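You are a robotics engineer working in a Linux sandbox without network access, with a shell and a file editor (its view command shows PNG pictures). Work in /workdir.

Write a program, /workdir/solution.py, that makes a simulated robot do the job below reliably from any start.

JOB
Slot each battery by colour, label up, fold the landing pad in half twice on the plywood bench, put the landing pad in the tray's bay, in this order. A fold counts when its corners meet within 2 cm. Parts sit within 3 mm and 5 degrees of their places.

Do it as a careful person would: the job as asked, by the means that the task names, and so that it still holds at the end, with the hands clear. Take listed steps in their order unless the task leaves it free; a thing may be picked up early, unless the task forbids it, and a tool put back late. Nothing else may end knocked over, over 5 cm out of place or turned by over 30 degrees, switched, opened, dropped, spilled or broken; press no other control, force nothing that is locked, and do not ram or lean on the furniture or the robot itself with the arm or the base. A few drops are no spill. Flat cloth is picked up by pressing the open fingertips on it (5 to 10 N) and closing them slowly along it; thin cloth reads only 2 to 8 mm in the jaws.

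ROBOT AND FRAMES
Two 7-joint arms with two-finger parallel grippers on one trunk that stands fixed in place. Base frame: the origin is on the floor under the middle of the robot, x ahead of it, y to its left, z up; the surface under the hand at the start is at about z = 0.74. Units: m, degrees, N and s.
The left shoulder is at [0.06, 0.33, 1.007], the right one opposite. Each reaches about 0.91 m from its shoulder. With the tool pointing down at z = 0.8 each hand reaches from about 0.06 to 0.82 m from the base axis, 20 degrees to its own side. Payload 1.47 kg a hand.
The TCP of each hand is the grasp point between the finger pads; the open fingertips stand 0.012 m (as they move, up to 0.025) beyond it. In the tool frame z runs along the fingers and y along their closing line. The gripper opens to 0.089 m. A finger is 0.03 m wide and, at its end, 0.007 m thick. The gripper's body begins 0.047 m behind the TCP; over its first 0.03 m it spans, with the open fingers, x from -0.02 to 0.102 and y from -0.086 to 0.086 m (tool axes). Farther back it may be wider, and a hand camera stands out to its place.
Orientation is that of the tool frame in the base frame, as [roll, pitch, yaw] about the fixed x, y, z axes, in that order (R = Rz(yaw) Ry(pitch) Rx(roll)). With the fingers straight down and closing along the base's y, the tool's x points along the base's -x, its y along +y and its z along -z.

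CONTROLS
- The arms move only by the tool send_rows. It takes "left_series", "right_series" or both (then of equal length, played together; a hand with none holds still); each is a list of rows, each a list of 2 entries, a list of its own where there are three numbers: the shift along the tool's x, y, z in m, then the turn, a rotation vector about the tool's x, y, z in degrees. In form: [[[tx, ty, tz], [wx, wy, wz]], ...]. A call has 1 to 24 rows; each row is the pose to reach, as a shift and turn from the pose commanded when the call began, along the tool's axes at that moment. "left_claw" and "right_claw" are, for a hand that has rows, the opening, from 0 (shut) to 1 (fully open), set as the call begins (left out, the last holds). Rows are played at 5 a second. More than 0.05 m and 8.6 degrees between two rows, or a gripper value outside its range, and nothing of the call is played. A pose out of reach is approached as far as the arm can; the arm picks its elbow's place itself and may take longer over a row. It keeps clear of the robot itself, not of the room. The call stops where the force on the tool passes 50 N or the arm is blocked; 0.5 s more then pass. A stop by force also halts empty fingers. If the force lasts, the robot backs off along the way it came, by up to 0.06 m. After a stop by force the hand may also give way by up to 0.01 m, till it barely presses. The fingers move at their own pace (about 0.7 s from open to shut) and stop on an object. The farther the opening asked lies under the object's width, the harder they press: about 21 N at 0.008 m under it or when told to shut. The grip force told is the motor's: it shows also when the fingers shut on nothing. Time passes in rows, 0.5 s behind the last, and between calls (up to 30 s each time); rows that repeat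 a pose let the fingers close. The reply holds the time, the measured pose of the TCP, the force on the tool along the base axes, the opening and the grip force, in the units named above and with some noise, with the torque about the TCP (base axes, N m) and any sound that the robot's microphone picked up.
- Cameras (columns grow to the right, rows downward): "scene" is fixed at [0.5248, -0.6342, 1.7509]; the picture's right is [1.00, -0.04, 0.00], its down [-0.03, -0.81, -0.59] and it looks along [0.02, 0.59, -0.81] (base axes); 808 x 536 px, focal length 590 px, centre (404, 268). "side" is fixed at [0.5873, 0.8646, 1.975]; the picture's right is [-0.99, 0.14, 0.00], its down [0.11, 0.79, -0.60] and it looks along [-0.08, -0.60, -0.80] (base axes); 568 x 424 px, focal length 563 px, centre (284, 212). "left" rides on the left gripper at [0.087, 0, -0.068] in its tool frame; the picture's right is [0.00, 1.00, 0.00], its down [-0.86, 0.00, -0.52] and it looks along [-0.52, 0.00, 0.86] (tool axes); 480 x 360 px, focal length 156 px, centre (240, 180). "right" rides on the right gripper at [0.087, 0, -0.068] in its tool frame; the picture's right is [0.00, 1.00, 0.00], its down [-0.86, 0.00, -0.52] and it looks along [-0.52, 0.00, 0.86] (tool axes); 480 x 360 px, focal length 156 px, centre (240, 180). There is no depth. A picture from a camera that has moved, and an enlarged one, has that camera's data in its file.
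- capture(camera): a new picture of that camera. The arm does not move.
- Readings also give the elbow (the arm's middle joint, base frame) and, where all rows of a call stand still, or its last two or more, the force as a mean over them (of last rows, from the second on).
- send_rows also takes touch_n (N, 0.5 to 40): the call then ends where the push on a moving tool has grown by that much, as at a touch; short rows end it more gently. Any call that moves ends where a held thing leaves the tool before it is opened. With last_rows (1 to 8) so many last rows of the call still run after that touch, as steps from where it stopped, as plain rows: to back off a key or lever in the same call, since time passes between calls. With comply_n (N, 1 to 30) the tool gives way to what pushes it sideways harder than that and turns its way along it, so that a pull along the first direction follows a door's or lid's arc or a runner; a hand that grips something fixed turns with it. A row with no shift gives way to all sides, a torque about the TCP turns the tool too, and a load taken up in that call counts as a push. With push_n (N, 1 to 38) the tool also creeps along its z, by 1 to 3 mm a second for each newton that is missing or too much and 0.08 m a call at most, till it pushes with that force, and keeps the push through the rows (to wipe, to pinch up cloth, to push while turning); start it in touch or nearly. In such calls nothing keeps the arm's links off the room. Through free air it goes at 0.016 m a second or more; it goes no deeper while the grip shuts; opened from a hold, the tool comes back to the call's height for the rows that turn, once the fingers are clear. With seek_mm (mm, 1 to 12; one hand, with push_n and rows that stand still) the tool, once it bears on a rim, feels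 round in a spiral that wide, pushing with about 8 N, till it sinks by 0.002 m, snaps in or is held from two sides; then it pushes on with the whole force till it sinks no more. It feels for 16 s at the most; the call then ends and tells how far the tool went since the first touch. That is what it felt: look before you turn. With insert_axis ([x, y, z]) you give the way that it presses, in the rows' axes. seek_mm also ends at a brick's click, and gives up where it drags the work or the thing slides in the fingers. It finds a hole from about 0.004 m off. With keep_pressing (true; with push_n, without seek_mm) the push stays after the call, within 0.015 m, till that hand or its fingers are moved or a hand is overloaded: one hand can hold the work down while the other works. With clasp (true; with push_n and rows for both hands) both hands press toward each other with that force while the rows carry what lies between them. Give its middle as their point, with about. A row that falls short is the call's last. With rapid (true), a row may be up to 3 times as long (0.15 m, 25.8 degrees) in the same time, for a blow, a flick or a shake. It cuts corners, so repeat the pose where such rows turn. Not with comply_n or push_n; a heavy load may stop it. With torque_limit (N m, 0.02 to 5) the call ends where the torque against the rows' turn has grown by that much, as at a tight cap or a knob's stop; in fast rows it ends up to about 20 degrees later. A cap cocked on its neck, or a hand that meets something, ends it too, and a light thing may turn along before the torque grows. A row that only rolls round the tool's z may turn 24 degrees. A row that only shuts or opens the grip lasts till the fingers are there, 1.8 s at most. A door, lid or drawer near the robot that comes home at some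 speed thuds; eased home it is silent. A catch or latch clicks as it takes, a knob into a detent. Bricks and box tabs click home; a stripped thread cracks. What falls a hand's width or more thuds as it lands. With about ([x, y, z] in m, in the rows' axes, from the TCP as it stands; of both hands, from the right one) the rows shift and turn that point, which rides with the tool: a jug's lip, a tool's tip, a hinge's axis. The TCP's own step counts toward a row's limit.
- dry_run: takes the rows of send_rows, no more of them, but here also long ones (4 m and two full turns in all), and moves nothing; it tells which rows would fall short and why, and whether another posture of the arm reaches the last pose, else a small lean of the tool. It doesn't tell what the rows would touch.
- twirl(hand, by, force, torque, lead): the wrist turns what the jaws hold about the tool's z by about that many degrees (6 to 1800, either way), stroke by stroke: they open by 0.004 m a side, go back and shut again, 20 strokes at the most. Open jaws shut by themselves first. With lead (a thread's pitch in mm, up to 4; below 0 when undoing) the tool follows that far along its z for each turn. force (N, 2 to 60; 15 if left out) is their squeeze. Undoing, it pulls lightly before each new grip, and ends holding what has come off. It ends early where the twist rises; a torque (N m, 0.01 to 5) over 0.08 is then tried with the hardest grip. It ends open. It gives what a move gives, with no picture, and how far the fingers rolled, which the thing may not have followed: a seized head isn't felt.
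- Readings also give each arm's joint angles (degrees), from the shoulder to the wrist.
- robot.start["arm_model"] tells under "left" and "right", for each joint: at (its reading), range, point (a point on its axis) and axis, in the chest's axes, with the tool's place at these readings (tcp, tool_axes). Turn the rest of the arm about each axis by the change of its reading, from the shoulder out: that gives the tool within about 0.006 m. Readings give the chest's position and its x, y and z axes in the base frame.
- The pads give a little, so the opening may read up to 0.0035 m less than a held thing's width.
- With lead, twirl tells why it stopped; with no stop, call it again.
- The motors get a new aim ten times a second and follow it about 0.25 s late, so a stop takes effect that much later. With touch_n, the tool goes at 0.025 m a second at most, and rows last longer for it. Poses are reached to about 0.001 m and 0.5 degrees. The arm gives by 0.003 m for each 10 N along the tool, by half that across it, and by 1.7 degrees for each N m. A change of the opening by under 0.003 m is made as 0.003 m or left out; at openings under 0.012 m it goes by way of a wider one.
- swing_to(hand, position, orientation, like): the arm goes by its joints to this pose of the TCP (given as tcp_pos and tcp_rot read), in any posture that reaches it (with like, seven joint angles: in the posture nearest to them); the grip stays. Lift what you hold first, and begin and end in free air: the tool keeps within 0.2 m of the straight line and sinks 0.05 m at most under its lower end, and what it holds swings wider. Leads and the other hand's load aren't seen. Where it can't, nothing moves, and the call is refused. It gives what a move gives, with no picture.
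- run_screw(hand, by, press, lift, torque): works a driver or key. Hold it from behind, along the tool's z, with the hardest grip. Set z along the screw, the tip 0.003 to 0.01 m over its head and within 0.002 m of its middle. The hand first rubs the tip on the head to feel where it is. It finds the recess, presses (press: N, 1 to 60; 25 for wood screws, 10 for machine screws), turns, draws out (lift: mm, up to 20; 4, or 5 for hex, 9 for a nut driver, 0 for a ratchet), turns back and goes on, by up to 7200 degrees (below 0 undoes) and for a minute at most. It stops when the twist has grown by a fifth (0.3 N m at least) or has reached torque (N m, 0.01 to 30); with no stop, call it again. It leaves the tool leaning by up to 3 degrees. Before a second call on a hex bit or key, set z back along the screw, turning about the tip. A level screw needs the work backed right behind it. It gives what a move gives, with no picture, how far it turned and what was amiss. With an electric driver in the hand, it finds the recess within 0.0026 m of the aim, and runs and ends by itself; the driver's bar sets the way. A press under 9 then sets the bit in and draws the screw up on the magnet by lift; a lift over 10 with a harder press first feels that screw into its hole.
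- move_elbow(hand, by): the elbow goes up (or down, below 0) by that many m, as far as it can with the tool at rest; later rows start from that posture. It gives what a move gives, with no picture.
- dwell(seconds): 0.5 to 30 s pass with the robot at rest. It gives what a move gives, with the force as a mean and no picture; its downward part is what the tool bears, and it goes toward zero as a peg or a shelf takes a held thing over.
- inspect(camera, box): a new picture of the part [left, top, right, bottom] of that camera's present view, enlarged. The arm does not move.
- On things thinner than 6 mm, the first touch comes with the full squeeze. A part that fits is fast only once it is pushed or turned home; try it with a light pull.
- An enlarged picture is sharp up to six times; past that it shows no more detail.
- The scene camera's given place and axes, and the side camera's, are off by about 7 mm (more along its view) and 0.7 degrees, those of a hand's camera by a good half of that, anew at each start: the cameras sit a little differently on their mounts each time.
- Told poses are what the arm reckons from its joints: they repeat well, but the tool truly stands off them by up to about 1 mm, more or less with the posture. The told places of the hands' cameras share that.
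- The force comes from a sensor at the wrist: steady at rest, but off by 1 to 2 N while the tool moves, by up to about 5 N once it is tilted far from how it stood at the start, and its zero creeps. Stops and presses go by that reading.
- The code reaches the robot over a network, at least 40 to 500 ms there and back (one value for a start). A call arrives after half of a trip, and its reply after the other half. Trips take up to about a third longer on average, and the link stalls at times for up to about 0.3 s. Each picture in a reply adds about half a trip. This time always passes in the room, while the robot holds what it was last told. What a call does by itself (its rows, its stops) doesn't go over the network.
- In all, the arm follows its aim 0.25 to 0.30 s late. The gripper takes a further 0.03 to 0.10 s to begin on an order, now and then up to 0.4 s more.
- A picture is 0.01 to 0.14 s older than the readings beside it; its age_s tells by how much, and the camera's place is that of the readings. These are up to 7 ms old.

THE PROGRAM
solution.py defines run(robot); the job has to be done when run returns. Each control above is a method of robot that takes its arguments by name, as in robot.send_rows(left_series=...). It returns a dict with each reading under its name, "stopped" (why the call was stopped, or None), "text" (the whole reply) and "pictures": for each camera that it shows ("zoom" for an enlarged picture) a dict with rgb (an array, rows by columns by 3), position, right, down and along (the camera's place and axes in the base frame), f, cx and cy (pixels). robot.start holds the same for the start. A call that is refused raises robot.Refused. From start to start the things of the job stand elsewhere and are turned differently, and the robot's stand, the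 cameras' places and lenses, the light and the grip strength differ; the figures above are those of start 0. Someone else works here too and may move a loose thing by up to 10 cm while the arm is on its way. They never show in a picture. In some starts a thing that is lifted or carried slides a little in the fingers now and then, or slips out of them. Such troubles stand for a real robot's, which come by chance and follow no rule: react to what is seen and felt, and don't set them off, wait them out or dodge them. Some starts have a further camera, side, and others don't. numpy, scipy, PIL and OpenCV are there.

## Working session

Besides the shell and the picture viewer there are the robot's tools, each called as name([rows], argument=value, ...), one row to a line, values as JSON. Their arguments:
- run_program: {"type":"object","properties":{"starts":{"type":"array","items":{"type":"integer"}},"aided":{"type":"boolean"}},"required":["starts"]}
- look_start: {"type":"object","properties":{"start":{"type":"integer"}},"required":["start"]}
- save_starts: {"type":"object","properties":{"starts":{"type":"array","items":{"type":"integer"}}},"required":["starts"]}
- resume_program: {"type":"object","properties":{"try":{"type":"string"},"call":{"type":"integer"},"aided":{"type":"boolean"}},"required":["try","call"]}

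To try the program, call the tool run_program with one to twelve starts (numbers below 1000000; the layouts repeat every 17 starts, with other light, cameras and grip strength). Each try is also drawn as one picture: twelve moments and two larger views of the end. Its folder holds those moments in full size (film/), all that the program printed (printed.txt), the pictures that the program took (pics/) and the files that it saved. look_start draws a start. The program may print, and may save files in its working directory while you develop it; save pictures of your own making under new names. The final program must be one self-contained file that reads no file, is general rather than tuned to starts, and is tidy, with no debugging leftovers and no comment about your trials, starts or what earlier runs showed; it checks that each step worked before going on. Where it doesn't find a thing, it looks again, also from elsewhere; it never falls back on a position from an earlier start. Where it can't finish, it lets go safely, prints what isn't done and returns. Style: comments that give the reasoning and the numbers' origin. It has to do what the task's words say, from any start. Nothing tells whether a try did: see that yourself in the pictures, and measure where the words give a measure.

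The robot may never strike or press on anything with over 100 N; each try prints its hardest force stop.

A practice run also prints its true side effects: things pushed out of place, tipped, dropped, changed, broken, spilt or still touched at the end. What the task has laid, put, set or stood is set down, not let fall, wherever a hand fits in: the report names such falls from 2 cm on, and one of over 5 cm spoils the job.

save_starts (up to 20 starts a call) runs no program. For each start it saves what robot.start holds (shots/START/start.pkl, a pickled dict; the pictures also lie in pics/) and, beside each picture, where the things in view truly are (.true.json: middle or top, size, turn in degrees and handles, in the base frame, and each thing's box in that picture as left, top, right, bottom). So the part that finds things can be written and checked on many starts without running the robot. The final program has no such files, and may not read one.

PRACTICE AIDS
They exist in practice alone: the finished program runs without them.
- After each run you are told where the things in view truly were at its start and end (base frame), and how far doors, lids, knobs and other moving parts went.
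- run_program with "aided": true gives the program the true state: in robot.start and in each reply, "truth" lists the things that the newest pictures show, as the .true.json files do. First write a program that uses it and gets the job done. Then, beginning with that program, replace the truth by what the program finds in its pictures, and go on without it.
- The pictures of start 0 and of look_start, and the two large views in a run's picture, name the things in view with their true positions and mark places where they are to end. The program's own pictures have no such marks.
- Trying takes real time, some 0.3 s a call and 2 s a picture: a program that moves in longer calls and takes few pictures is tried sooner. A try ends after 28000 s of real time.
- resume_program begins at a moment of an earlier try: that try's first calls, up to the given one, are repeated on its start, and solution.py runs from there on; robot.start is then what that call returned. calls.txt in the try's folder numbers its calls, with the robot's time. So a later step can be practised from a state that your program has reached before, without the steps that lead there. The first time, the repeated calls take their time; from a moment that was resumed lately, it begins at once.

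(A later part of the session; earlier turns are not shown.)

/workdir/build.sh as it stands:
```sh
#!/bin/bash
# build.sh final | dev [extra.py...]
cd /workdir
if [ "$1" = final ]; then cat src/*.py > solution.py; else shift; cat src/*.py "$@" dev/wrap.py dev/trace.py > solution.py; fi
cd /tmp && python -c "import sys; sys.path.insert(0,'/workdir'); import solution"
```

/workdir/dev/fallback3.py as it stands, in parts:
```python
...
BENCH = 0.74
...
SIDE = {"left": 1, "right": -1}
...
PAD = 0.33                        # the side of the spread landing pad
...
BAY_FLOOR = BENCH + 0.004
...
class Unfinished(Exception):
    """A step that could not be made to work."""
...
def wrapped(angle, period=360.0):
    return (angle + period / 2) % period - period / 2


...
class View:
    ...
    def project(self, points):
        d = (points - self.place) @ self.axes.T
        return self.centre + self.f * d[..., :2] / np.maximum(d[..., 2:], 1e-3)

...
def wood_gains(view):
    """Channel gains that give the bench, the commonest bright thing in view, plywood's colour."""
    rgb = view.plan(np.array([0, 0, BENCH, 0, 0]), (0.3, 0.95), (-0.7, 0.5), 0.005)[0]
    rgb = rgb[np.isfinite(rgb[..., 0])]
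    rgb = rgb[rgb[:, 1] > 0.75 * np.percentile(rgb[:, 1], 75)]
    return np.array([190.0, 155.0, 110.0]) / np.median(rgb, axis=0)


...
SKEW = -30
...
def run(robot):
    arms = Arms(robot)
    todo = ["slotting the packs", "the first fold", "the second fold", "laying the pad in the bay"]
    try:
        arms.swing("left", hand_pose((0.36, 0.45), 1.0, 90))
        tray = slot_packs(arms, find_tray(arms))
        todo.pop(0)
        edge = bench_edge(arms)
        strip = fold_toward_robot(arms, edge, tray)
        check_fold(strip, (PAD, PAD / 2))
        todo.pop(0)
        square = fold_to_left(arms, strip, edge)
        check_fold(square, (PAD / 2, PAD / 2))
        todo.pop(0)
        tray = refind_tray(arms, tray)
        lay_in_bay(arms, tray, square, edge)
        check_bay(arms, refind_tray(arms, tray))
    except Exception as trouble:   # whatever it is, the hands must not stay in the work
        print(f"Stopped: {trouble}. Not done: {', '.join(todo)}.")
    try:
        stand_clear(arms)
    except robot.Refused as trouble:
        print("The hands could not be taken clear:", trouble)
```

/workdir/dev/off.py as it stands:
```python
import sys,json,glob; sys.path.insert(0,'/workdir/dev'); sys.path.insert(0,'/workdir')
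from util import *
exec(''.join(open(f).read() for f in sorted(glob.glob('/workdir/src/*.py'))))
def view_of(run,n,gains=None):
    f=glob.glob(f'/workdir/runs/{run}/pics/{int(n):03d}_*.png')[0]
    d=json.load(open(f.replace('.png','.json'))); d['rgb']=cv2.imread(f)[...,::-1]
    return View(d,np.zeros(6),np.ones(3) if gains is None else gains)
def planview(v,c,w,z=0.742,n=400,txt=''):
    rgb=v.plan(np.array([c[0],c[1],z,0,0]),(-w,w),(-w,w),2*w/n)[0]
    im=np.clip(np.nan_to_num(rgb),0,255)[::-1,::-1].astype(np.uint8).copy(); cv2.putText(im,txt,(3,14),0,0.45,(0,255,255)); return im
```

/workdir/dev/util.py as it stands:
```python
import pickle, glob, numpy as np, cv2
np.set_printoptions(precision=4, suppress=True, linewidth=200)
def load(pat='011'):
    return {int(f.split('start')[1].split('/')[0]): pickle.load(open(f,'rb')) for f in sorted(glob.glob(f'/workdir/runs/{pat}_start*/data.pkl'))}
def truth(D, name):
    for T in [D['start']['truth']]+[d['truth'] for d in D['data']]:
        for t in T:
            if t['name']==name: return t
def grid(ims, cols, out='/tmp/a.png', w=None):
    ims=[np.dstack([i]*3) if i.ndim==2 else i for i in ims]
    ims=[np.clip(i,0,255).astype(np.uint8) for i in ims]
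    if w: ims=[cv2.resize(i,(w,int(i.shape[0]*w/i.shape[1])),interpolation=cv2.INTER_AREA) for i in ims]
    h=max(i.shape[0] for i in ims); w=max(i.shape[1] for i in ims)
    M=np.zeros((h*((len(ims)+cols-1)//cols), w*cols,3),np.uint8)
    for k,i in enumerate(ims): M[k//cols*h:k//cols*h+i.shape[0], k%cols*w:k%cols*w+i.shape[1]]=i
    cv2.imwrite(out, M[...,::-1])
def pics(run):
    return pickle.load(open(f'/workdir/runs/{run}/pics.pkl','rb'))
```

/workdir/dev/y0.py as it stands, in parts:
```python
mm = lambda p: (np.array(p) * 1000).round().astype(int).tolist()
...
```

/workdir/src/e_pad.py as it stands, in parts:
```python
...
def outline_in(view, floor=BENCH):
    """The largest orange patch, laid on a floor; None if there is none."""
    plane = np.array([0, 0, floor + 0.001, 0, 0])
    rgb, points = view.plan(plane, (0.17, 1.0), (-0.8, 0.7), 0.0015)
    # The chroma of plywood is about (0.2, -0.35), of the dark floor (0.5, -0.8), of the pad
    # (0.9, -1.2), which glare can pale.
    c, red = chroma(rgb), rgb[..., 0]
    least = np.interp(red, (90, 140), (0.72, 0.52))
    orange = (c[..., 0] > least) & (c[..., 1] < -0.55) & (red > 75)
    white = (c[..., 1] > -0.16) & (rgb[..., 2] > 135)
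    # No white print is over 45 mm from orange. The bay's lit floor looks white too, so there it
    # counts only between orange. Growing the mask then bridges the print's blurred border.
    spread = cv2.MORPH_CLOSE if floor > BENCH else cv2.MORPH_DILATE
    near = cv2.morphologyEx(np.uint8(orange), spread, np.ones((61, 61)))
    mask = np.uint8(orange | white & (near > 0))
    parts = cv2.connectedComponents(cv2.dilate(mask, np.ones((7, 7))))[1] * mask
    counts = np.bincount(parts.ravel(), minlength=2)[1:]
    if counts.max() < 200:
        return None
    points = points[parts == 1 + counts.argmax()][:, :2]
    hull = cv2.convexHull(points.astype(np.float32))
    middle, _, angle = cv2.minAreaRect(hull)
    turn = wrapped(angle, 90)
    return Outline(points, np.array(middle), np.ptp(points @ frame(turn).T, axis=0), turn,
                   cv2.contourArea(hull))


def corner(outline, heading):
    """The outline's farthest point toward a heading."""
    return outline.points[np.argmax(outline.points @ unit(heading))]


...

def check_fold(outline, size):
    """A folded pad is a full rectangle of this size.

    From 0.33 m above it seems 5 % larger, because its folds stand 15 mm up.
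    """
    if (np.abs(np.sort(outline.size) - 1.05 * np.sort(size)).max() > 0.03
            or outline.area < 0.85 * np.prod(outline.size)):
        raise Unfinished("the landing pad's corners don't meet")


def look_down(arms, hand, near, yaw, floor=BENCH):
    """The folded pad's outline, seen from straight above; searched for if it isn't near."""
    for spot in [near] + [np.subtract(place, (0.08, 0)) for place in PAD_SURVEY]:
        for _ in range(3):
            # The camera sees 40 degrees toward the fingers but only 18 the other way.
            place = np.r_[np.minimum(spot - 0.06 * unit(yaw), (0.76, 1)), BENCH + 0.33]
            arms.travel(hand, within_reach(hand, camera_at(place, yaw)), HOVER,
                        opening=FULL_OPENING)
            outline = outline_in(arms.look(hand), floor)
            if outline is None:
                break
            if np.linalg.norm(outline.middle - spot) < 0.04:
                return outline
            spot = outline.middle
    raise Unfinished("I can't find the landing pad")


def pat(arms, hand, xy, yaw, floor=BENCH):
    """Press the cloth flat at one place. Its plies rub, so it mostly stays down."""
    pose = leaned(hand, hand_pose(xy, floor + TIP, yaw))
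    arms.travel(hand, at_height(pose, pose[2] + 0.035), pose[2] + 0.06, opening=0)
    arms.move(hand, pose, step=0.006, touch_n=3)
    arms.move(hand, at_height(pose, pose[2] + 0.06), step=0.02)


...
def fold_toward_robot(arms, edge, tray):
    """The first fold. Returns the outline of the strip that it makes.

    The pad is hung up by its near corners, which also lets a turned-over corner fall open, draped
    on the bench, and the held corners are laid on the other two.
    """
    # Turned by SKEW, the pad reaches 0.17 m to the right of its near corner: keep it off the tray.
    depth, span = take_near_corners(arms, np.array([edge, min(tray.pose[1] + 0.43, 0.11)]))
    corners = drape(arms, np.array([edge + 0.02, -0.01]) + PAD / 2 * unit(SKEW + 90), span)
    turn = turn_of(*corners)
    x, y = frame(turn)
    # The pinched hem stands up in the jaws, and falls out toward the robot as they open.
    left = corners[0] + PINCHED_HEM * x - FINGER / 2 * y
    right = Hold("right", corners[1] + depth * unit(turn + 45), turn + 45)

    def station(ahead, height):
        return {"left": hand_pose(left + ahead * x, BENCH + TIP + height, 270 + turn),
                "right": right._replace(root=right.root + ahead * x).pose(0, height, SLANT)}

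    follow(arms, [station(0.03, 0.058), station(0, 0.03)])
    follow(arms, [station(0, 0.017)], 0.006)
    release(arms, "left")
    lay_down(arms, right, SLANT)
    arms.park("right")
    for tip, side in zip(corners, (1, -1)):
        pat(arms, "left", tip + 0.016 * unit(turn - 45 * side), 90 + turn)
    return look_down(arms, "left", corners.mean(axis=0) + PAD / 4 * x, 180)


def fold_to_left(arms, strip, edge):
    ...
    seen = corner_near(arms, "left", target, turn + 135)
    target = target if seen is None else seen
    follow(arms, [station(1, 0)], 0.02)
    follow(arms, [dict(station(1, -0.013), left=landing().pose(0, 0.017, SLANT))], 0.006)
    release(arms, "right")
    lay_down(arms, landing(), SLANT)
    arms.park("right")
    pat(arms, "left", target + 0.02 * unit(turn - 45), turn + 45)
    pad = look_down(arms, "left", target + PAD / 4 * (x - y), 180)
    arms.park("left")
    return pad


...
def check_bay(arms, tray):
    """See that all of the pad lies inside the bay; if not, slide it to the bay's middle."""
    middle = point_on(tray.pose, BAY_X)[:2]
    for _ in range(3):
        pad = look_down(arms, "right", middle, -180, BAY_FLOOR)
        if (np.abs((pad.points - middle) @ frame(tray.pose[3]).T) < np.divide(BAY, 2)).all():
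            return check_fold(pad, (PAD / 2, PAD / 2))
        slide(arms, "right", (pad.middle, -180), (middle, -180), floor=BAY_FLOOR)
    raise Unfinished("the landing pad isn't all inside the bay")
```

View /tmp/m.png

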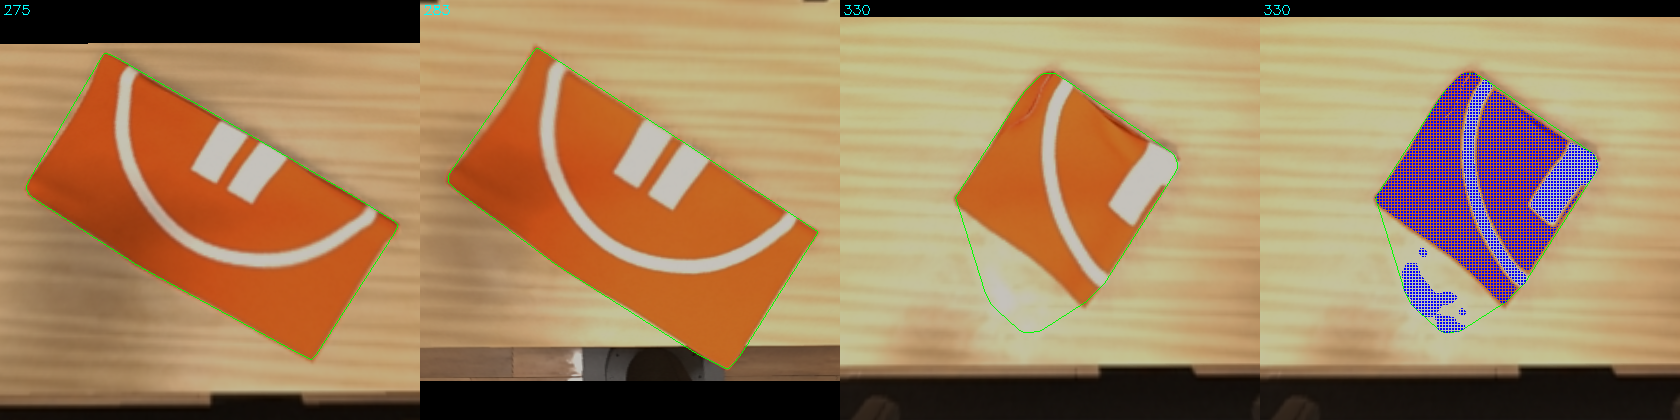

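```bash
cd /workdir && python - <<'E'
p='src/e_pad.py'; s=open(p).read()
old=s[s.index("    # No white print is over 45 mm from orange"):s.index("    parts = cv2.connectedComponents")]
new='''    # Glare and the bay's lit floor look like white print, so that counts only between orange, in
    # gaps of up to 90 mm. Growing the mask then bridges the print's blurred border.
    between = cv2.morphologyEx(np.uint8(orange), cv2.MORPH_CLOSE, np.ones((61, 61))) > 0
    mask = np.uint8(orange | white & between)
'''
s=s.replace(old,new)
old=s[s.index("def check_fold("):s.index("def look_down(")]
s=s.replace(old,'')
s=s.replace('''def pat(arms''','''def check_fold(arms, hand, near, size, floor=BENCH):
    """The folded pad's outline, if from one of three sides it is a full rectangle of this size.

    From 0.33 m above it seems 5 % larger, because its folds stand 15 mm up. Its white corner,
    which the outline leaves out, is 5 % of the square.
    """
    for yaw in (180, 150, 120):
        outline = look_down(arms, hand, near, yaw * SIDE[hand], floor)
        if (np.abs(np.sort(outline.size) - 1.05 * np.sort(size)).max() < 0.03
                and outline.area > 0.82 * np.prod(outline.size)):
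            return outline
    raise Unfinished("the landing pad's corners don't meet")


def pat(arms''',1)
s=s.replace('''    return look_down(arms, "left", corners.mean(axis=0) + PAD / 4 * x, 180)''','''    return check_fold(arms, "left", corners.mean(axis=0) + PAD / 4 * x, (PAD, PAD / 2))''')
s=s.replace('''    pad = look_down(arms, "left", target + PAD / 4 * (x - y), 180)''','''    pad = check_fold(arms, "left", target + PAD / 4 * (x - y), (PAD / 2, PAD / 2))''')
s=s.replace('''            return check_fold(pad, (PAD / 2, PAD / 2))''','''            return check_fold(arms, "right", pad.middle, (PAD / 2, PAD / 2), BAY_FLOOR)''')
open(p,'w').write(s)
p='src/f_main.py'; s=open(p).read()
s=s.replace("        check_fold(strip, (PAD, PAD / 2))\n","").replace("        check_fold(square, (PAD / 2, PAD / 2))\n","")
open(p,'w').write(s)
E
grep -n check_fold src/*.py dev/k.py dev/y0.py
cat > /tmp/e.py <<'E'
exec(open('/workdir/dev/off.py').read())
import os, importlib.util, pickle
from multiprocessing import Pool
sp=importlib.util.spec_from_file_location('old','/workdir/dev/fallback3.py'); old=importlib.util.module_from_spec(sp); sp.loader.exec_module(old)
def job(d):
    run=os.path.basename(d); out=[]
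    fs=sorted(glob.glob(d+'/pics/*.png')); G={}; cam=None; started=False; nl=0
    for f in fs:
        n=int(os.path.basename(f)[:3]); k=os.path.basename(f)[4:-4]
        if n==0 or k in('scene','side'): continue
        if k!='zoom': cam=k
        if k=='left': nl+=1
        if cam not in G: G[cam]=wood_gains(view_of(run,n))
        v=view_of(run,n,G[cam])
        if k=='left' and abs(v.place[2]-1.12)<0.004: started=True
        if not started: continue
        a,b=old.outline_in(v),outline_in(v)
        if a is None or b is None:
            if (a is None)!=(b is None): out.append((run,n,k,'none',G[cam]))
            continue
        dd=[round(1000*np.linalg.norm(corner(a,b.turn+45+90*i)-corner(b,b.turn+45+90*i))) for i in range(4)]
        out.append((run,n,k,dd,G[cam],round(wrapped(a.turn-b.turn,90),1),round(1000*np.linalg.norm(a.middle-b.middle)),round(v.place[2],3),round(b.area/np.prod(b.size),2),b.size))
    return out
ds=sorted(glob.glob('/workdir/runs/10[234]_start*')+glob.glob('/workdir/runs/097_start*'))
R=sum(Pool(6).map(job,ds),[]); pickle.dump(R,open('/tmp/R.pkl','wb'))
print(len(R))
E
nproc; time python /tmp/e.py; python - <<'E'
import pickle,numpy as np
R=pickle.load(open('/tmp/R.pkl','rb'))
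print([r[:4] for r in R if r[3]=='none'])
R=[r for r in R if r[3]!='none']
import collections
c=collections.Counter((r[2],round(r[7],2),max(r[3])>3) for r in R)
for k in sorted(c): print(k,c[k])
sq=[r for r in R if abs(r[7]-1.07)<0.004 and max(r[9])<0.25]
print('square fill',np.sort([r[8] for r in sq])[:10],'size',np.min([r[9] for r in sq]),np.max([r[9] for r in sq]),'turn diff',np.sort([abs(r[5]) for r in sq])[-10:])
E
```

```text
src/e_pad.py:97:def check_fold(arms, hand, near, size, floor=BENCH):
src/e_pad.py:402:    return check_fold(arms, "left", corners.mean(axis=0) + PAD / 4 * x, (PAD, PAD / 2))
src/e_pad.py:445:    pad = check_fold(arms, "left", target + PAD / 4 * (x - y), (PAD / 2, PAD / 2))
src/e_pad.py:477:            return check_fold(arms, "right", pad.middle, (PAD / 2, PAD / 2), BAY_FLOOR)
2
1346
[('097_start201', 291, 'right', 'none'), ('097_start201', 292, 'zoom', 'none'), ('097_start202', 274, 'right', 'none'), ('097_start202', 275, 'zoom', 'none'), ('102_start215', 311, 'zoom', 'none'), ('103_start307', 284, 'right', 'none'), ('103_start310', 333, 'right', 'none'), ('104_start4002', 269, 'right', 'none'), ('104_start4003', 256, 'right', 'none')]
('left', np.float64(0.86), False) 67
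('left', np.float64(0.86), True) 35
('left', np.float64(0.87), False) 3
('left', np.float64(0.88), False) 39
('left', np.float64(0.9), False) 42
('left', np.float64(0.94), False) 48
('left', np.float64(1.07), False) 84
('left', np.float64(1.07), True) 42
('left', np.float64(1.12), False) 42
('right', np.float64(0.86), False) 105
('right', np.float64(0.86), True) 105
('right', np.float64(0.9), False) 42
('right', np.float64(0.94), False) 20
('right', np.float64(0.94), True) 28
('right', np.float64(0.99), True) 41
('right', np.float64(1.06), True) 1
('right', np.float64(1.07), False) 67
('right', np.float64(1.07), True) 111
('zoom', np.float64(0.86), False) 248
('zoom', np.float64(0.87), False) 4
('zoom', np.float64(0.88), False) 38
('zoom', np.float64(0.9), False) 84
('zoom', np.float64(0.99), True) 41
square fill [0.88 0.89 0.89 0.89 0.89 0.9  0.9  0.9  0.9  0.9 ] size 0.16366748200004594 0.1850998804030608 turn diff [2.3 2.3 2.4 2.5 2.5 2.7 2.7 2.8 3.3 3.9]
real	1m36.463s
user	2m46.431s
sys	0m20.702s
```

```bash
cd /workdir && cat > /tmp/f.py <<'E'
exec(open('/workdir/dev/off.py').read())
import importlib.util, pickle, collections
sp=importlib.util.spec_from_file_location('old','/workdir/dev/fallback3.py'); old=importlib.util.module_from_spec(sp); sp.loader.exec_module(old)
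R=[r for r in pickle.load(open('/tmp/R.pkl','rb')) if r[3]!='none']
D=[]
for r in R:
    if abs(r[7]-0.94)<0.006:
        v=view_of(r[0],r[1],r[4]); h=SKEW+150*SIDE[r[2]]
        D.append(round(1000*np.linalg.norm(corner(old.outline_in(v),h)-corner(outline_in(v),h))))
print('drape corner change',collections.Counter(D))
c=collections.Counter()
for r in R:
    if abs(r[7]-1.07)<0.004:
        k=(r[2],'square' if max(r[9])<0.25 else 'other',sum(d>3 for d in r[3])); c[k]+=1
        if k[2]>1 or (k[1]=='other' and k[2]): print(r[:4],r[5:7])
print(c)
print('middle shift',np.sort([r[6] for r in R if abs(r[7]-1.07)<0.004])[-12:])
E
python /tmp/f.py
```

```text
drape corner change Counter({0: 96})
('097_start201', 322, 'right', [0, 40, 0, 26]) (0.0, 19)
('097_start209', 371, 'right', [0, 34, 0, 29]) (0.0, 19)
('102_start215', 355, 'right', [0, 12, 0, 27]) (0.1, 1)
('103_start300', 375, 'right', [0, 27, 0, 20]) (-1.0, 13)
('103_start303', 373, 'right', [0, 21, 0, 28]) (0.3, 9)
('103_start304', 346, 'right', [21, 44, 0, 35]) (-0.9, 22)
('103_start307', 335, 'right', [0, 19, 0, 31]) (-3.9, 5)
('104_start312', 330, 'left', [0, 0, 63, 32]) (3.3, 29)
('104_start314', 368, 'right', [0, 34, 0, 32]) (0.0, 21)
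('104_start4004', 477, 'right', [0, 28, 0, 36]) (1.0, 18)
Counter({('right', 'square', 1): 102, ('left', 'other', 0): 84, ('right', 'other', 0): 51, ('left', 'square', 1): 41, ('right', 'square', 0): 16, ('right', 'square', 2): 8, ('right', 'square', 3): 1, ('left', 'square', 2): 1})
middle shift [ 2  2  3  5  9 13 18 19 19 21 22 29]
```

```bash
cd /workdir && cat > /tmp/g.py <<'E'
exec(open('/workdir/dev/off.py').read())
import importlib.util, pickle
sp=importlib.util.spec_from_file_location('old','/workdir/dev/fallback3.py'); old=importlib.util.module_from_spec(sp); sp.loader.exec_module(old)
ims=[]
for r in pickle.load(open('/tmp/R.pkl','rb')):
    if r[3]=='none':
        v=view_of(r[0],r[1],r[4]); a,b=old.outline_in(v),outline_in(v)
        print(r[:3],v.place.round(2),None if a is None else len(a.points),None if b is None else len(b.points))
        im=np.clip(v.rgb,0,255).astype(np.uint8).copy()
        for u in v.project(np.c_[a.points,np.full(len(a.points),0.741)]).astype(int): cv2.circle(im,tuple(u),1,(0,0,255))
        ims.append(cv2.resize(im,(400,300)))
cv2.imwrite('/tmp/m.png',np.vstack([np.hstack(ims[i:i+3]) for i in (0,3,6)])[...,::-1])
E
python /tmp/g.py
```

```text
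('097_start201', 291, 'right') [ 0.49 -0.3   0.99] 276 None
('097_start201', 292, 'zoom') [ 0.49 -0.3   0.99] 236 None
('097_start202', 274, 'right') [ 0.48 -0.25  0.99] 230 None
('097_start202', 275, 'zoom') [ 0.48 -0.25  0.99] 379 None
('102_start215', 311, 'zoom') [ 0.49 -0.35  0.99] 279 None
('103_start307', 284, 'right') [ 0.49 -0.35  0.99] 328 None
('103_start310', 333, 'right') [ 0.48 -0.35  0.99] 270 None
('104_start4002', 269, 'right') [ 0.48 -0.25  0.99] 307 None
('104_start4003', 256, 'right') [ 0.49 -0.25  0.99] 305 None
```

View /tmp/m.png

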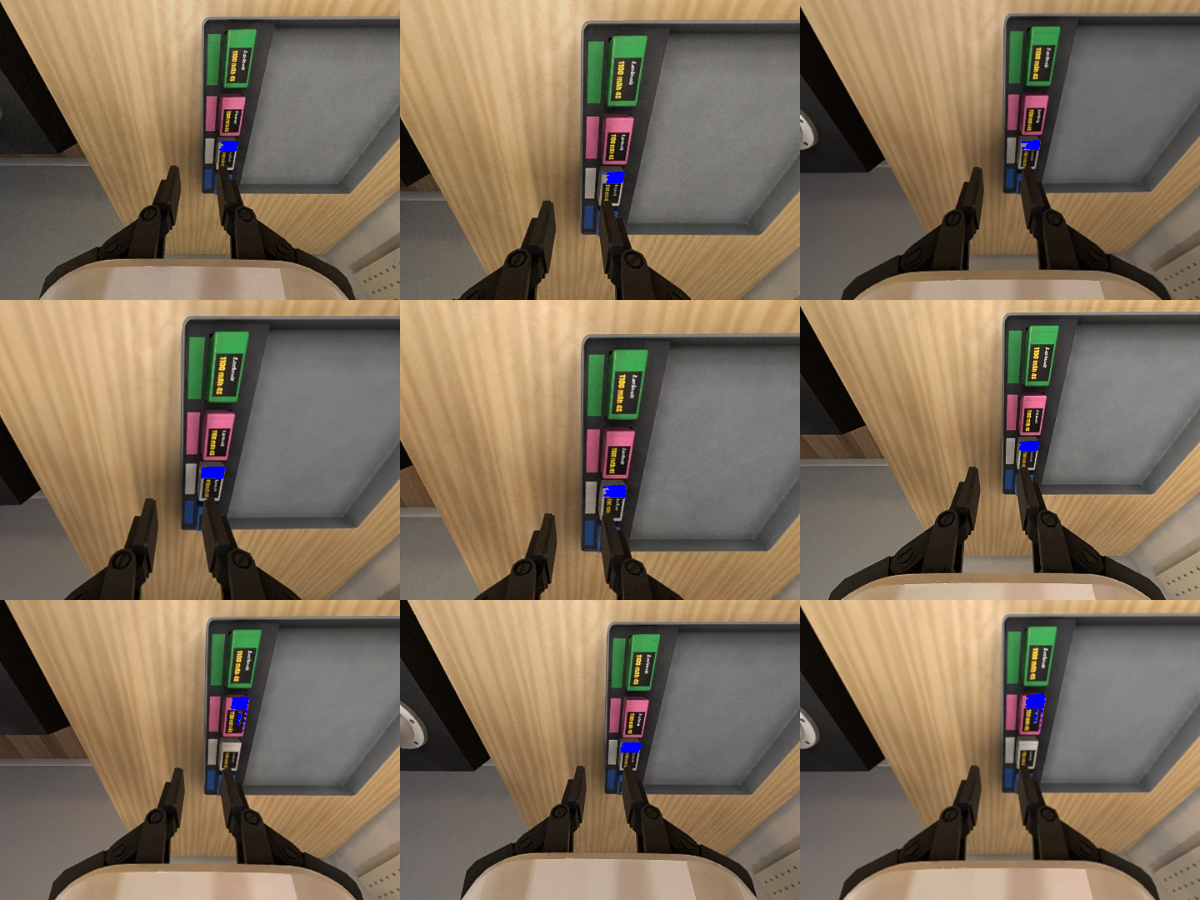

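```bash
cd /workdir && ./build.sh final && awk 'length>100' solution.py | wc -l; cp solution.py dev/fallback5.py; tail -40 solution.py
```

```text
0
        slide(arms, "right", (pad.middle, -180), (middle, -180), floor=BAY_FLOOR)
    raise Unfinished("the landing pad isn't all inside the bay")


# ---------------------------------------------------------------- the job

def stand_clear(arms):
    """Set down whatever the hands still hold, and take them away from the work."""
    held = [hand for hand in SIDE
            if arms.reply[hand + "_finger_force"] > 2 and arms.width(hand) > ONE_PLY]
    if held:
        down = {hand: [at_height(arms.aims[hand], BENCH + 0.035)] for hand in held}
        arms.go(down, 0.01, touch_n=3)
    for hand in held:
        let_go(arms, hand, arms.width(hand))
    for hand in SIDE:
        arms.park(hand)


def run(robot):
    arms = Arms(robot)
    todo = ["slotting the packs", "the first fold", "the second fold", "laying the pad in the bay"]
    try:
        arms.swing("left", hand_pose((0.36, 0.45), 1.0, 90))
        tray = slot_packs(arms, find_tray(arms))
        todo.pop(0)
        edge = bench_edge(arms)
        strip = fold_toward_robot(arms, edge, tray)
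        todo.pop(0)
        square = fold_to_left(arms, strip, edge)
        todo.pop(0)
        tray = refind_tray(arms, tray)
        lay_in_bay(arms, tray, square, edge)
        check_bay(arms, refind_tray(arms, tray))
    except Exception as trouble:   # whatever it is, the hands must not stay in the work
        print(f"Stopped: {trouble}. Not done: {', '.join(todo)}.")
    try:
        stand_clear(arms)
    except robot.Refused as trouble:
        print("The hands could not be taken clear:", trouble)
```

run_program(starts=[312,4008,4009,4010,4011,4012,4013,4014,4015,4016,4017,4018])

```text
start 312: the program ran to its end; ended at 520 s after 357 calls; force stops 0; side effects: none; picture: runs/105_start312/film.png
truly, at the start (base frame, m): green flight pack middle [0.635, -0.203, 0.756], turned -100.0 degrees; pink flight pack middle [0.571, -0.061, 0.756], turned -113.0 degrees; white flight pack middle [0.563, -0.204, 0.756], turned -72.0 degrees; blue flight pack middle [0.666, -0.069, 0.756], turned -88.0 degrees; landing pad middle [0.719, 0.181, 0.741], its own corners [[0.604, 0.38, 0.741], [0.525, 0.063, 0.741], [0.847, -0.012, 0.741], [0.782, 0.19, 0.741]], 89% lying open; plywood bench top [0.625, -0.325, 0.74], turned -90.0 degrees; tray's bay top [0.714, -0.45, 0.744], turned -90.0 degrees; grey field tray middle [0.67, -0.45, 0.758], turned -90.0 degrees
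truly, at the end (base frame, m): green flight pack middle [0.538, -0.339, 0.772], turned -90.0 degrees; pink flight pack middle [0.538, -0.414, 0.772], turned -90.0 degrees; white flight pack middle [0.538, -0.488, 0.772], turned -90.0 degrees; blue flight pack middle [0.538, -0.562, 0.772], turned -90.0 degrees; landing pad middle [0.719, -0.445, 0.748], its own corners [[0.635, -0.369, 0.745], [0.64, -0.366, 0.748], [0.639, -0.371, 0.749], [0.639, -0.366, 0.745]], 26% lying open; plywood bench top [0.625, -0.325, 0.74], turned -90.0 degrees; tray's bay top [0.714, -0.45, 0.744], turned -90.0 degrees; grey field tray middle [0.67, -0.45, 0.758], turned -90.0 degrees; white lead middle [0.6, 0.535, 0.742]; yellow lead middle [0.6, 0.68, 0.742]; white plug middle [0.698, 0.495, 0.746], turned -90.0 degrees; white plug middle [0.698, 0.575, 0.746], turned -90.0 degrees

start 4008: the program ran to its end; ended at 577 s after 299 calls; force stops 0; side effects: none; picture: runs/105_start4008/film.png
truly, at the start (base frame, m): green flight pack middle [0.672, -0.087, 0.756], turned -95.0 degrees; pink flight pack middle [0.522, 0.023, 0.756], turned -79.0 degrees; white flight pack middle [0.521, -0.073, 0.756], turned -81.0 degrees; blue flight pack middle [0.639, 0.076, 0.756], turned -69.0 degrees; landing pad middle [0.696, 0.274, 0.741], its own corners [[0.552, 0.453, 0.741], [0.522, 0.127, 0.741], [0.851, 0.102, 0.741], [0.756, 0.292, 0.741]], 88% lying open; plywood bench top [0.625, -0.175, 0.74], turned -90.0 degrees; tray's bay top [0.714, -0.3, 0.744], turned -90.0 degrees; grey field tray middle [0.67, -0.3, 0.758], turned -90.0 degrees
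truly, at the end (base frame, m): green flight pack middle [0.537, -0.189, 0.772], turned -90.0 degrees; pink flight pack middle [0.538, -0.263, 0.772], turned -90.0 degrees; white flight pack middle [0.538, -0.337, 0.772], turned -90.0 degrees; blue flight pack middle [0.538, -0.411, 0.772], turned -90.0 degrees; landing pad middle [0.716, -0.294, 0.748], its own corners [[0.634, -0.217, 0.745], [0.637, -0.217, 0.748], [0.636, -0.219, 0.749], [0.635, -0.214, 0.745]], 25% lying open; plywood bench top [0.625, -0.175, 0.74], turned -90.0 degrees; tray's bay top [0.714, -0.3, 0.744], turned -90.0 degrees; grey field tray middle [0.67, -0.3, 0.758], turned -90.0 degrees; white lead middle [0.6, 0.685, 0.742]

start 4009: the program ran to its end; ended at 464 s after 280 calls; force stops 0; side effects: none; picture: runs/105_start4009/film.png
truly, at the start (base frame, m): green flight pack middle [0.667, -0.139, 0.756], turned -65.0 degrees; pink flight pack middle [0.577, -0.002, 0.756], turned -84.0 degrees; white flight pack middle [0.567, -0.124, 0.756], turned -118.0 degrees; blue flight pack middle [0.652, -0.018, 0.756], turned -95.0 degrees; landing pad middle [0.6, 0.225, 0.741], its own corners [[0.468, 0.414, 0.741], [0.416, 0.091, 0.741], [0.743, 0.043, 0.741], [0.661, 0.239, 0.741]], 88% lying open; plywood bench top [0.625, -0.275, 0.74], turned -90.0 degrees; tray's bay top [0.714, -0.4, 0.744], turned -90.0 degrees; grey field tray middle [0.67, -0.4, 0.758], turned -90.0 degrees
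truly, at the end (base frame, m): green flight pack middle [0.538, -0.289, 0.772], turned -90.0 degrees; pink flight pack middle [0.538, -0.364, 0.772], turned -90.0 degrees; white flight pack middle [0.538, -0.438, 0.772], turned -90.0 degrees; blue flight pack middle [0.537, -0.512, 0.772], turned -90.0 degrees; landing pad middle [0.714, -0.4, 0.747], its own corners [[0.637, -0.317, 0.745], [0.64, -0.317, 0.747], [0.638, -0.32, 0.749], [0.638, -0.316, 0.745]], 26% lying open; plywood bench top [0.625, -0.275, 0.74], turned -90.0 degrees; tray's bay top [0.714, -0.4, 0.744], turned -90.0 degrees; grey field tray middle [0.67, -0.4, 0.758], turned -90.0 degrees; white lead middle [0.6, 0.585, 0.742]; white plug middle [0.698, 0.545, 0.746], turned -90.0 degrees

start 4010: the program ran to its end; ended at 461 s after 284 calls; force stops 0; side effects: none; picture: runs/105_start4010/film.png
truly, at the start (base frame, m): green flight pack middle [0.665, -0.072, 0.756], turned -89.0 degrees; pink flight pack middle [0.526, -0.024, 0.756], turned -81.0 degrees; white flight pack middle [0.575, -0.107, 0.756], turned -106.0 degrees; blue flight pack middle [0.635, 0.04, 0.756], turned -105.0 degrees; landing pad middle [0.697, 0.306, 0.741], its own corners [[0.537, 0.472, 0.741], [0.536, 0.145, 0.741], [0.866, 0.149, 0.741], [0.755, 0.33, 0.741]], 88% lying open; plywood bench top [0.625, -0.225, 0.74], turned -90.0 degrees; tray's bay top [0.714, -0.35, 0.744], turned -90.0 degrees; grey field tray middle [0.67, -0.35, 0.758], turned -90.0 degrees
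truly, at the end (base frame, m): green flight pack middle [0.538, -0.24, 0.772], turned -90.0 degrees; pink flight pack middle [0.538, -0.313, 0.772], turned -90.0 degrees; white flight pack middle [0.537, -0.388, 0.772], turned -90.0 degrees; blue flight pack middle [0.538, -0.461, 0.772], turned -90.0 degrees; landing pad middle [0.721, -0.344, 0.747], its own corners [[0.638, -0.269, 0.746], [0.633, -0.271, 0.747], [0.634, -0.273, 0.748], [0.636, -0.269, 0.745]], 27% lying open; plywood bench top [0.625, -0.225, 0.74], turned -90.0 degrees; tray's bay top [0.714, -0.35, 0.744], turned -90.0 degrees; grey field tray middle [0.67, -0.35, 0.758], turned -90.0 degrees; white lead middle [0.6, 0.635, 0.742]; white plug middle [0.698, 0.595, 0.746], turned -90.0 degrees

start 4011: the program ran to its end; ended at 455 s after 317 calls; force stops 0; side effects: none; picture: runs/105_start4011/film.png
truly, at the start (base frame, m): green flight pack middle [0.624, -0.235, 0.756], turned -59.0 degrees; pink flight pack middle [0.532, -0.066, 0.756], turned -104.0 degrees; white flight pack middle [0.52, -0.178, 0.756], turned -109.0 degrees; blue flight pack middle [0.669, -0.097, 0.756], turned -101.0 degrees; landing pad middle [0.601, 0.171, 0.741], its own corners [[0.435, 0.331, 0.741], [0.447, 0.003, 0.741], [0.777, 0.021, 0.741], [0.658, 0.197, 0.741]], 88% lying open; plywood bench top [0.625, -0.325, 0.74], turned -90.0 degrees; tray's bay top [0.714, -0.45, 0.744], turned -90.0 degrees; grey field tray middle [0.67, -0.45, 0.758], turned -90.0 degrees
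truly, at the end (base frame, m): green flight pack middle [0.537, -0.34, 0.772], turned -90.0 degrees; pink flight pack middle [0.538, -0.413, 0.772], turned -90.0 degrees; white flight pack middle [0.538, -0.488, 0.772], turned -90.0 degrees; blue flight pack middle [0.537, -0.562, 0.772], turned -90.0 degrees; landing pad middle [0.712, -0.451, 0.748], its own corners [[0.628, -0.375, 0.745], [0.633, -0.37, 0.748], [0.631, -0.376, 0.75], [0.632, -0.374, 0.745]], 26% lying open; plywood bench top [0.625, -0.325, 0.74], turned -90.0 degrees; tray's bay top [0.714, -0.45, 0.744], turned -90.0 degrees; grey field tray middle [0.67, -0.45, 0.758], turned -90.0 degrees; white lead middle [0.6, 0.535, 0.742]; yellow lead middle [0.6, 0.68, 0.742]

start 4012: the program ran to its end; ended at 544 s after 329 calls; force stops 0; side effects: none; picture: runs/105_start4012/film.png
truly, at the start (base frame, m): green flight pack middle [0.62, -0.113, 0.756], turned -98.0 degrees; pink flight pack middle [0.568, -0.027, 0.756], turned -95.0 degrees; white flight pack middle [0.541, -0.11, 0.756], turned -74.0 degrees; blue flight pack middle [0.662, 0.009, 0.756], turned -113.0 degrees; landing pad middle [0.728, 0.26, 0.741], its own corners [[0.603, 0.454, 0.741], [0.539, 0.133, 0.741], [0.864, 0.073, 0.741], [0.789, 0.272, 0.741]], 88% lying open; plywood bench top [0.625, -0.225, 0.74], turned -90.0 degrees; tray's bay top [0.714, -0.35, 0.744], turned -90.0 degrees; grey field tray middle [0.67, -0.35, 0.758], turned -90.0 degrees
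truly, at the end (base frame, m): green flight pack middle [0.537, -0.24, 0.772], turned -90.0 degrees; pink flight pack middle [0.538, -0.314, 0.772], turned -90.0 degrees; white flight pack middle [0.538, -0.387, 0.772], turned -90.0 degrees; blue flight pack middle [0.538, -0.462, 0.772], turned -90.0 degrees; landing pad middle [0.715, -0.345, 0.747], its own corners [[0.635, -0.267, 0.746], [0.634, -0.269, 0.747], [0.631, -0.272, 0.749], [0.633, -0.266, 0.745]], 25% lying open; plywood bench top [0.625, -0.225, 0.74], turned -90.0 degrees; tray's bay top [0.714, -0.35, 0.744], turned -90.0 degrees; grey field tray middle [0.67, -0.35, 0.758], turned -90.0 degrees; white lead middle [0.6, 0.635, 0.742]; white plug middle [0.698, 0.595, 0.746], turned -90.0 degrees

start 4013: the program ran to its end; ended at 413 s after 282 calls; force stops 0; side effects: none; picture: runs/105_start4013/film.png
truly, at the start (base frame, m): green flight pack middle [0.621, -0.187, 0.756], turned -103.0 degrees; pink flight pack middle [0.532, -0.118, 0.756], turned -58.0 degrees; white flight pack middle [0.527, -0.215, 0.756], turned -88.0 degrees; blue flight pack middle [0.633, -0.062, 0.756], turned -109.0 degrees; landing pad middle [0.607, 0.151, 0.741], its own corners [[0.469, 0.335, 0.741], [0.428, 0.01, 0.741], [0.757, -0.026, 0.741], [0.668, 0.167, 0.741]], 88% lying open; plywood bench top [0.625, -0.325, 0.74], turned -90.0 degrees; tray's bay top [0.714, -0.45, 0.744], turned -90.0 degrees; grey field tray middle [0.67, -0.45, 0.758], turned -90.0 degrees
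truly, at the end (base frame, m): green flight pack middle [0.537, -0.34, 0.772], turned -90.0 degrees; pink flight pack middle [0.537, -0.414, 0.772], turned -90.0 degrees; white flight pack middle [0.537, -0.488, 0.772], turned -90.0 degrees; blue flight pack middle [0.538, -0.562, 0.772], turned -90.0 degrees; landing pad middle [0.715, -0.455, 0.748], its own corners [[0.634, -0.376, 0.745], [0.633, -0.372, 0.746], [0.633, -0.378, 0.748], [0.644, -0.377, 0.745]], 27% lying open; plywood bench top [0.625, -0.325, 0.74], turned -90.0 degrees; tray's bay top [0.714, -0.45, 0.744], turned -90.0 degrees; grey field tray middle [0.67, -0.45, 0.758], turned -90.0 degrees; white lead middle [0.6, 0.535, 0.742]; yellow lead middle [0.6, 0.68, 0.742]; white plug middle [0.698, 0.575, 0.746], turned -90.0 degrees

start 4014: the program ran to its end; ended at 612 s after 410 calls; force stops 0; side effects: none; picture: runs/105_start4014/film.png
truly, at the start (base frame, m): green flight pack middle [0.625, -0.108, 0.756], turned -74.0 degrees; pink flight pack middle [0.543, 0.014, 0.756], turned -91.0 degrees; white flight pack middle [0.549, -0.097, 0.756], turned -73.0 degrees; blue flight pack middle [0.615, 0.042, 0.756], turned -106.0 degrees; landing pad middle [0.62, 0.303, 0.741], its own corners [[0.458, 0.467, 0.741], [0.461, 0.14, 0.741], [0.791, 0.148, 0.741], [0.677, 0.327, 0.741]], 88% lying open; plywood bench top [0.625, -0.225, 0.74], turned -90.0 degrees; tray's bay top [0.714, -0.35, 0.744], turned -90.0 degrees; grey field tray middle [0.67, -0.35, 0.758], turned -90.0 degrees
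truly, at the end (base frame, m): green flight pack middle [0.538, -0.239, 0.772], turned -90.0 degrees; pink flight pack middle [0.537, -0.313, 0.772], turned -90.0 degrees; white flight pack middle [0.537, -0.387, 0.772], turned -90.0 degrees; blue flight pack middle [0.537, -0.461, 0.772], turned -90.0 degrees; landing pad middle [0.716, -0.346, 0.748], its own corners [[0.635, -0.266, 0.745], [0.64, -0.264, 0.748], [0.637, -0.269, 0.749], [0.638, -0.265, 0.745]], 25% lying open; plywood bench top [0.625, -0.225, 0.74], turned -90.0 degrees; tray's bay top [0.714, -0.35, 0.744], turned -90.0 degrees; grey field tray middle [0.67, -0.35, 0.758], turned -90.0 degrees; white lead middle [0.6, 0.635, 0.742]; white plug middle [0.698, 0.595, 0.746], turned -90.0 degrees

start 4015: the program ran to its end; ended at 476 s after 314 calls; force stops 0; side effects: none; picture: runs/105_start4015/film.png
truly, at the start (base frame, m): green flight pack middle [0.614, -0.195, 0.756], turned -85.0 degrees; pink flight pack middle [0.533, -0.056, 0.757], turned -74.0 degrees; white flight pack middle [0.551, -0.185, 0.756], turned -79.0 degrees; blue flight pack middle [0.621, -0.062, 0.756], turned -89.0 degrees; landing pad middle [0.607, 0.132, 0.741], its own corners [[0.43, 0.278, 0.741], [0.464, -0.048, 0.741], [0.796, -0.003, 0.741], [0.66, 0.16, 0.741]], 89% lying open; plywood bench top [0.625, -0.325, 0.74], turned -90.0 degrees; tray's bay top [0.714, -0.45, 0.744], turned -90.0 degrees; grey field tray middle [0.67, -0.45, 0.758], turned -90.0 degrees
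truly, at the end (base frame, m): green flight pack middle [0.538, -0.339, 0.772], turned -90.0 degrees; pink flight pack middle [0.538, -0.413, 0.772], turned -90.0 degrees; white flight pack middle [0.538, -0.488, 0.772], turned -90.0 degrees; blue flight pack middle [0.538, -0.561, 0.772], turned -90.0 degrees; landing pad middle [0.714, -0.447, 0.747], its own corners [[0.634, -0.368, 0.746], [0.641, -0.367, 0.749], [0.636, -0.371, 0.749], [0.634, -0.366, 0.745]], 26% lying open; plywood bench top [0.625, -0.325, 0.74], turned -90.0 degrees; tray's bay top [0.714, -0.45, 0.744], turned -90.0 degrees; grey field tray middle [0.67, -0.45, 0.758], turned -90.0 degrees; white lead middle [0.6, 0.535, 0.742]; yellow lead middle [0.6, 0.68, 0.742]; white plug middle [0.698, 0.495, 0.746], turned -90.0 degrees; white plug middle [0.698, 0.575, 0.746], turned -90.0 degrees

start 4016: the program ran to its end; ended at 510 s after 303 calls; force stops 0; side effects: none; picture: runs/105_start4016/film.png
truly, at the start (base frame, m): green flight pack middle [0.646, -0.225, 0.756], turned -112.0 degrees; pink flight pack middle [0.568, -0.121, 0.756], turned -112.0 degrees; white flight pack middle [0.572, -0.218, 0.756], turned -120.0 degrees; blue flight pack middle [0.651, -0.054, 0.756], turned -75.0 degrees; landing pad middle [0.671, 0.148, 0.741], its own corners [[0.517, 0.318, 0.741], [0.507, -0.009, 0.741], [0.837, -0.014, 0.741], [0.73, 0.169, 0.741]], 88% lying open; plywood bench top [0.625, -0.325, 0.74], turned -90.0 degrees; tray's bay top [0.714, -0.45, 0.744], turned -90.0 degrees; grey field tray middle [0.67, -0.45, 0.758], turned -90.0 degrees
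truly, at the end (base frame, m): green flight pack middle [0.537, -0.339, 0.772], turned -90.0 degrees; pink flight pack middle [0.538, -0.414, 0.772], turned -90.0 degrees; white flight pack middle [0.538, -0.487, 0.772], turned -90.0 degrees; blue flight pack middle [0.537, -0.562, 0.772], turned -90.0 degrees; landing pad middle [0.718, -0.446, 0.747], its own corners [[0.639, -0.364, 0.745], [0.644, -0.367, 0.747], [0.638, -0.368, 0.749], [0.636, -0.366, 0.745]], 26% lying open; plywood bench top [0.625, -0.325, 0.74], turned -90.0 degrees; tray's bay top [0.714, -0.45, 0.744], turned -90.0 degrees; grey field tray middle [0.67, -0.45, 0.758], turned -90.0 degrees; white lead middle [0.6, 0.535, 0.742]; yellow lead middle [0.6, 0.68, 0.742]; white plug middle [0.698, 0.495, 0.746], turned -90.0 degrees; white plug middle [0.698, 0.575, 0.746], turned -90.0 degrees

start 4017: the program ran to its end; ended at 410 s after 259 calls; force stops 0; side effects: none; picture: runs/105_start4017/film.png
truly, at the start (base frame, m): green flight pack middle [0.632, -0.166, 0.756], turned -82.0 degrees; pink flight pack middle [0.542, -0.04, 0.756], turned -106.0 degrees; white flight pack middle [0.557, -0.144, 0.756], turned -87.0 degrees; blue flight pack middle [0.64, -0.029, 0.756], turned -72.0 degrees; landing pad middle [0.617, 0.171, 0.741], its own corners [[0.452, 0.332, 0.741], [0.462, 0.005, 0.741], [0.792, 0.02, 0.741], [0.674, 0.196, 0.741]], 89% lying open; plywood bench top [0.625, -0.275, 0.74], turned -90.0 degrees; tray's bay top [0.714, -0.4, 0.744], turned -90.0 degrees; grey field tray middle [0.67, -0.4, 0.758], turned -90.0 degrees
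truly, at the end (base frame, m): green flight pack middle [0.538, -0.29, 0.772], turned -90.0 degrees; pink flight pack middle [0.538, -0.363, 0.772], turned -90.0 degrees; white flight pack middle [0.538, -0.438, 0.772], turned -90.0 degrees; blue flight pack middle [0.537, -0.512, 0.772], turned -90.0 degrees; landing pad middle [0.715, -0.398, 0.747], its own corners [[0.633, -0.32, 0.746], [0.635, -0.322, 0.747], [0.634, -0.325, 0.749], [0.632, -0.319, 0.745]], 26% lying open; plywood bench top [0.625, -0.275, 0.74], turned -90.0 degrees; tray's bay top [0.714, -0.4, 0.744], turned -90.0 degrees; grey field tray middle [0.67, -0.4, 0.758], turned -90.0 degrees; white lead middle [0.6, 0.585, 0.742]; white plug middle [0.698, 0.545, 0.746], turned -90.0 degrees; yellow lead middle [0.6, 0.73, 0.742]

start 4018: the program ran to its end; ended at 526 s after 307 calls; force stops 0; side effects: none; picture: runs/105_start4018/film.png
truly, at the start (base frame, m): green flight pack middle [0.635, -0.203, 0.756], turned -100.0 degrees; pink flight pack middle [0.571, -0.061, 0.756], turned -113.0 degrees; white flight pack middle [0.563, -0.204, 0.756], turned -72.0 degrees; blue flight pack middle [0.666, -0.069, 0.756], turned -88.0 degrees; landing pad middle [0.719, 0.181, 0.741], its own corners [[0.604, 0.38, 0.741], [0.525, 0.063, 0.741], [0.847, -0.012, 0.741], [0.782, 0.19, 0.741]], 89% lying open; plywood bench top [0.625, -0.325, 0.74], turned -90.0 degrees; tray's bay top [0.714, -0.45, 0.744], turned -90.0 degrees; grey field tray middle [0.67, -0.45, 0.758], turned -90.0 degrees
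truly, at the end (base frame, m): green flight pack middle [0.538, -0.339, 0.772], turned -90.0 degrees; pink flight pack middle [0.537, -0.413, 0.772], turned -90.0 degrees; white flight pack middle [0.537, -0.488, 0.772], turned -90.0 degrees; blue flight pack middle [0.538, -0.561, 0.772], turned -90.0 degrees; landing pad middle [0.713, -0.448, 0.748], its own corners [[0.628, -0.374, 0.746], [0.632, -0.375, 0.747], [0.63, -0.375, 0.749], [0.627, -0.374, 0.745]], 26% lying open; plywood bench top [0.625, -0.325, 0.74], turned -90.0 degrees; tray's bay top [0.714, -0.45, 0.744], turned -90.0 degrees; grey field tray middle [0.67, -0.45, 0.758], turned -90.0 degrees; white lead middle [0.6, 0.535, 0.742]; yellow lead middle [0.6, 0.68, 0.742]; white plug middle [0.698, 0.495, 0.746], turned -90.0 degrees; white plug middle [0.698, 0.575, 0.746], turned -90.0 degrees
```

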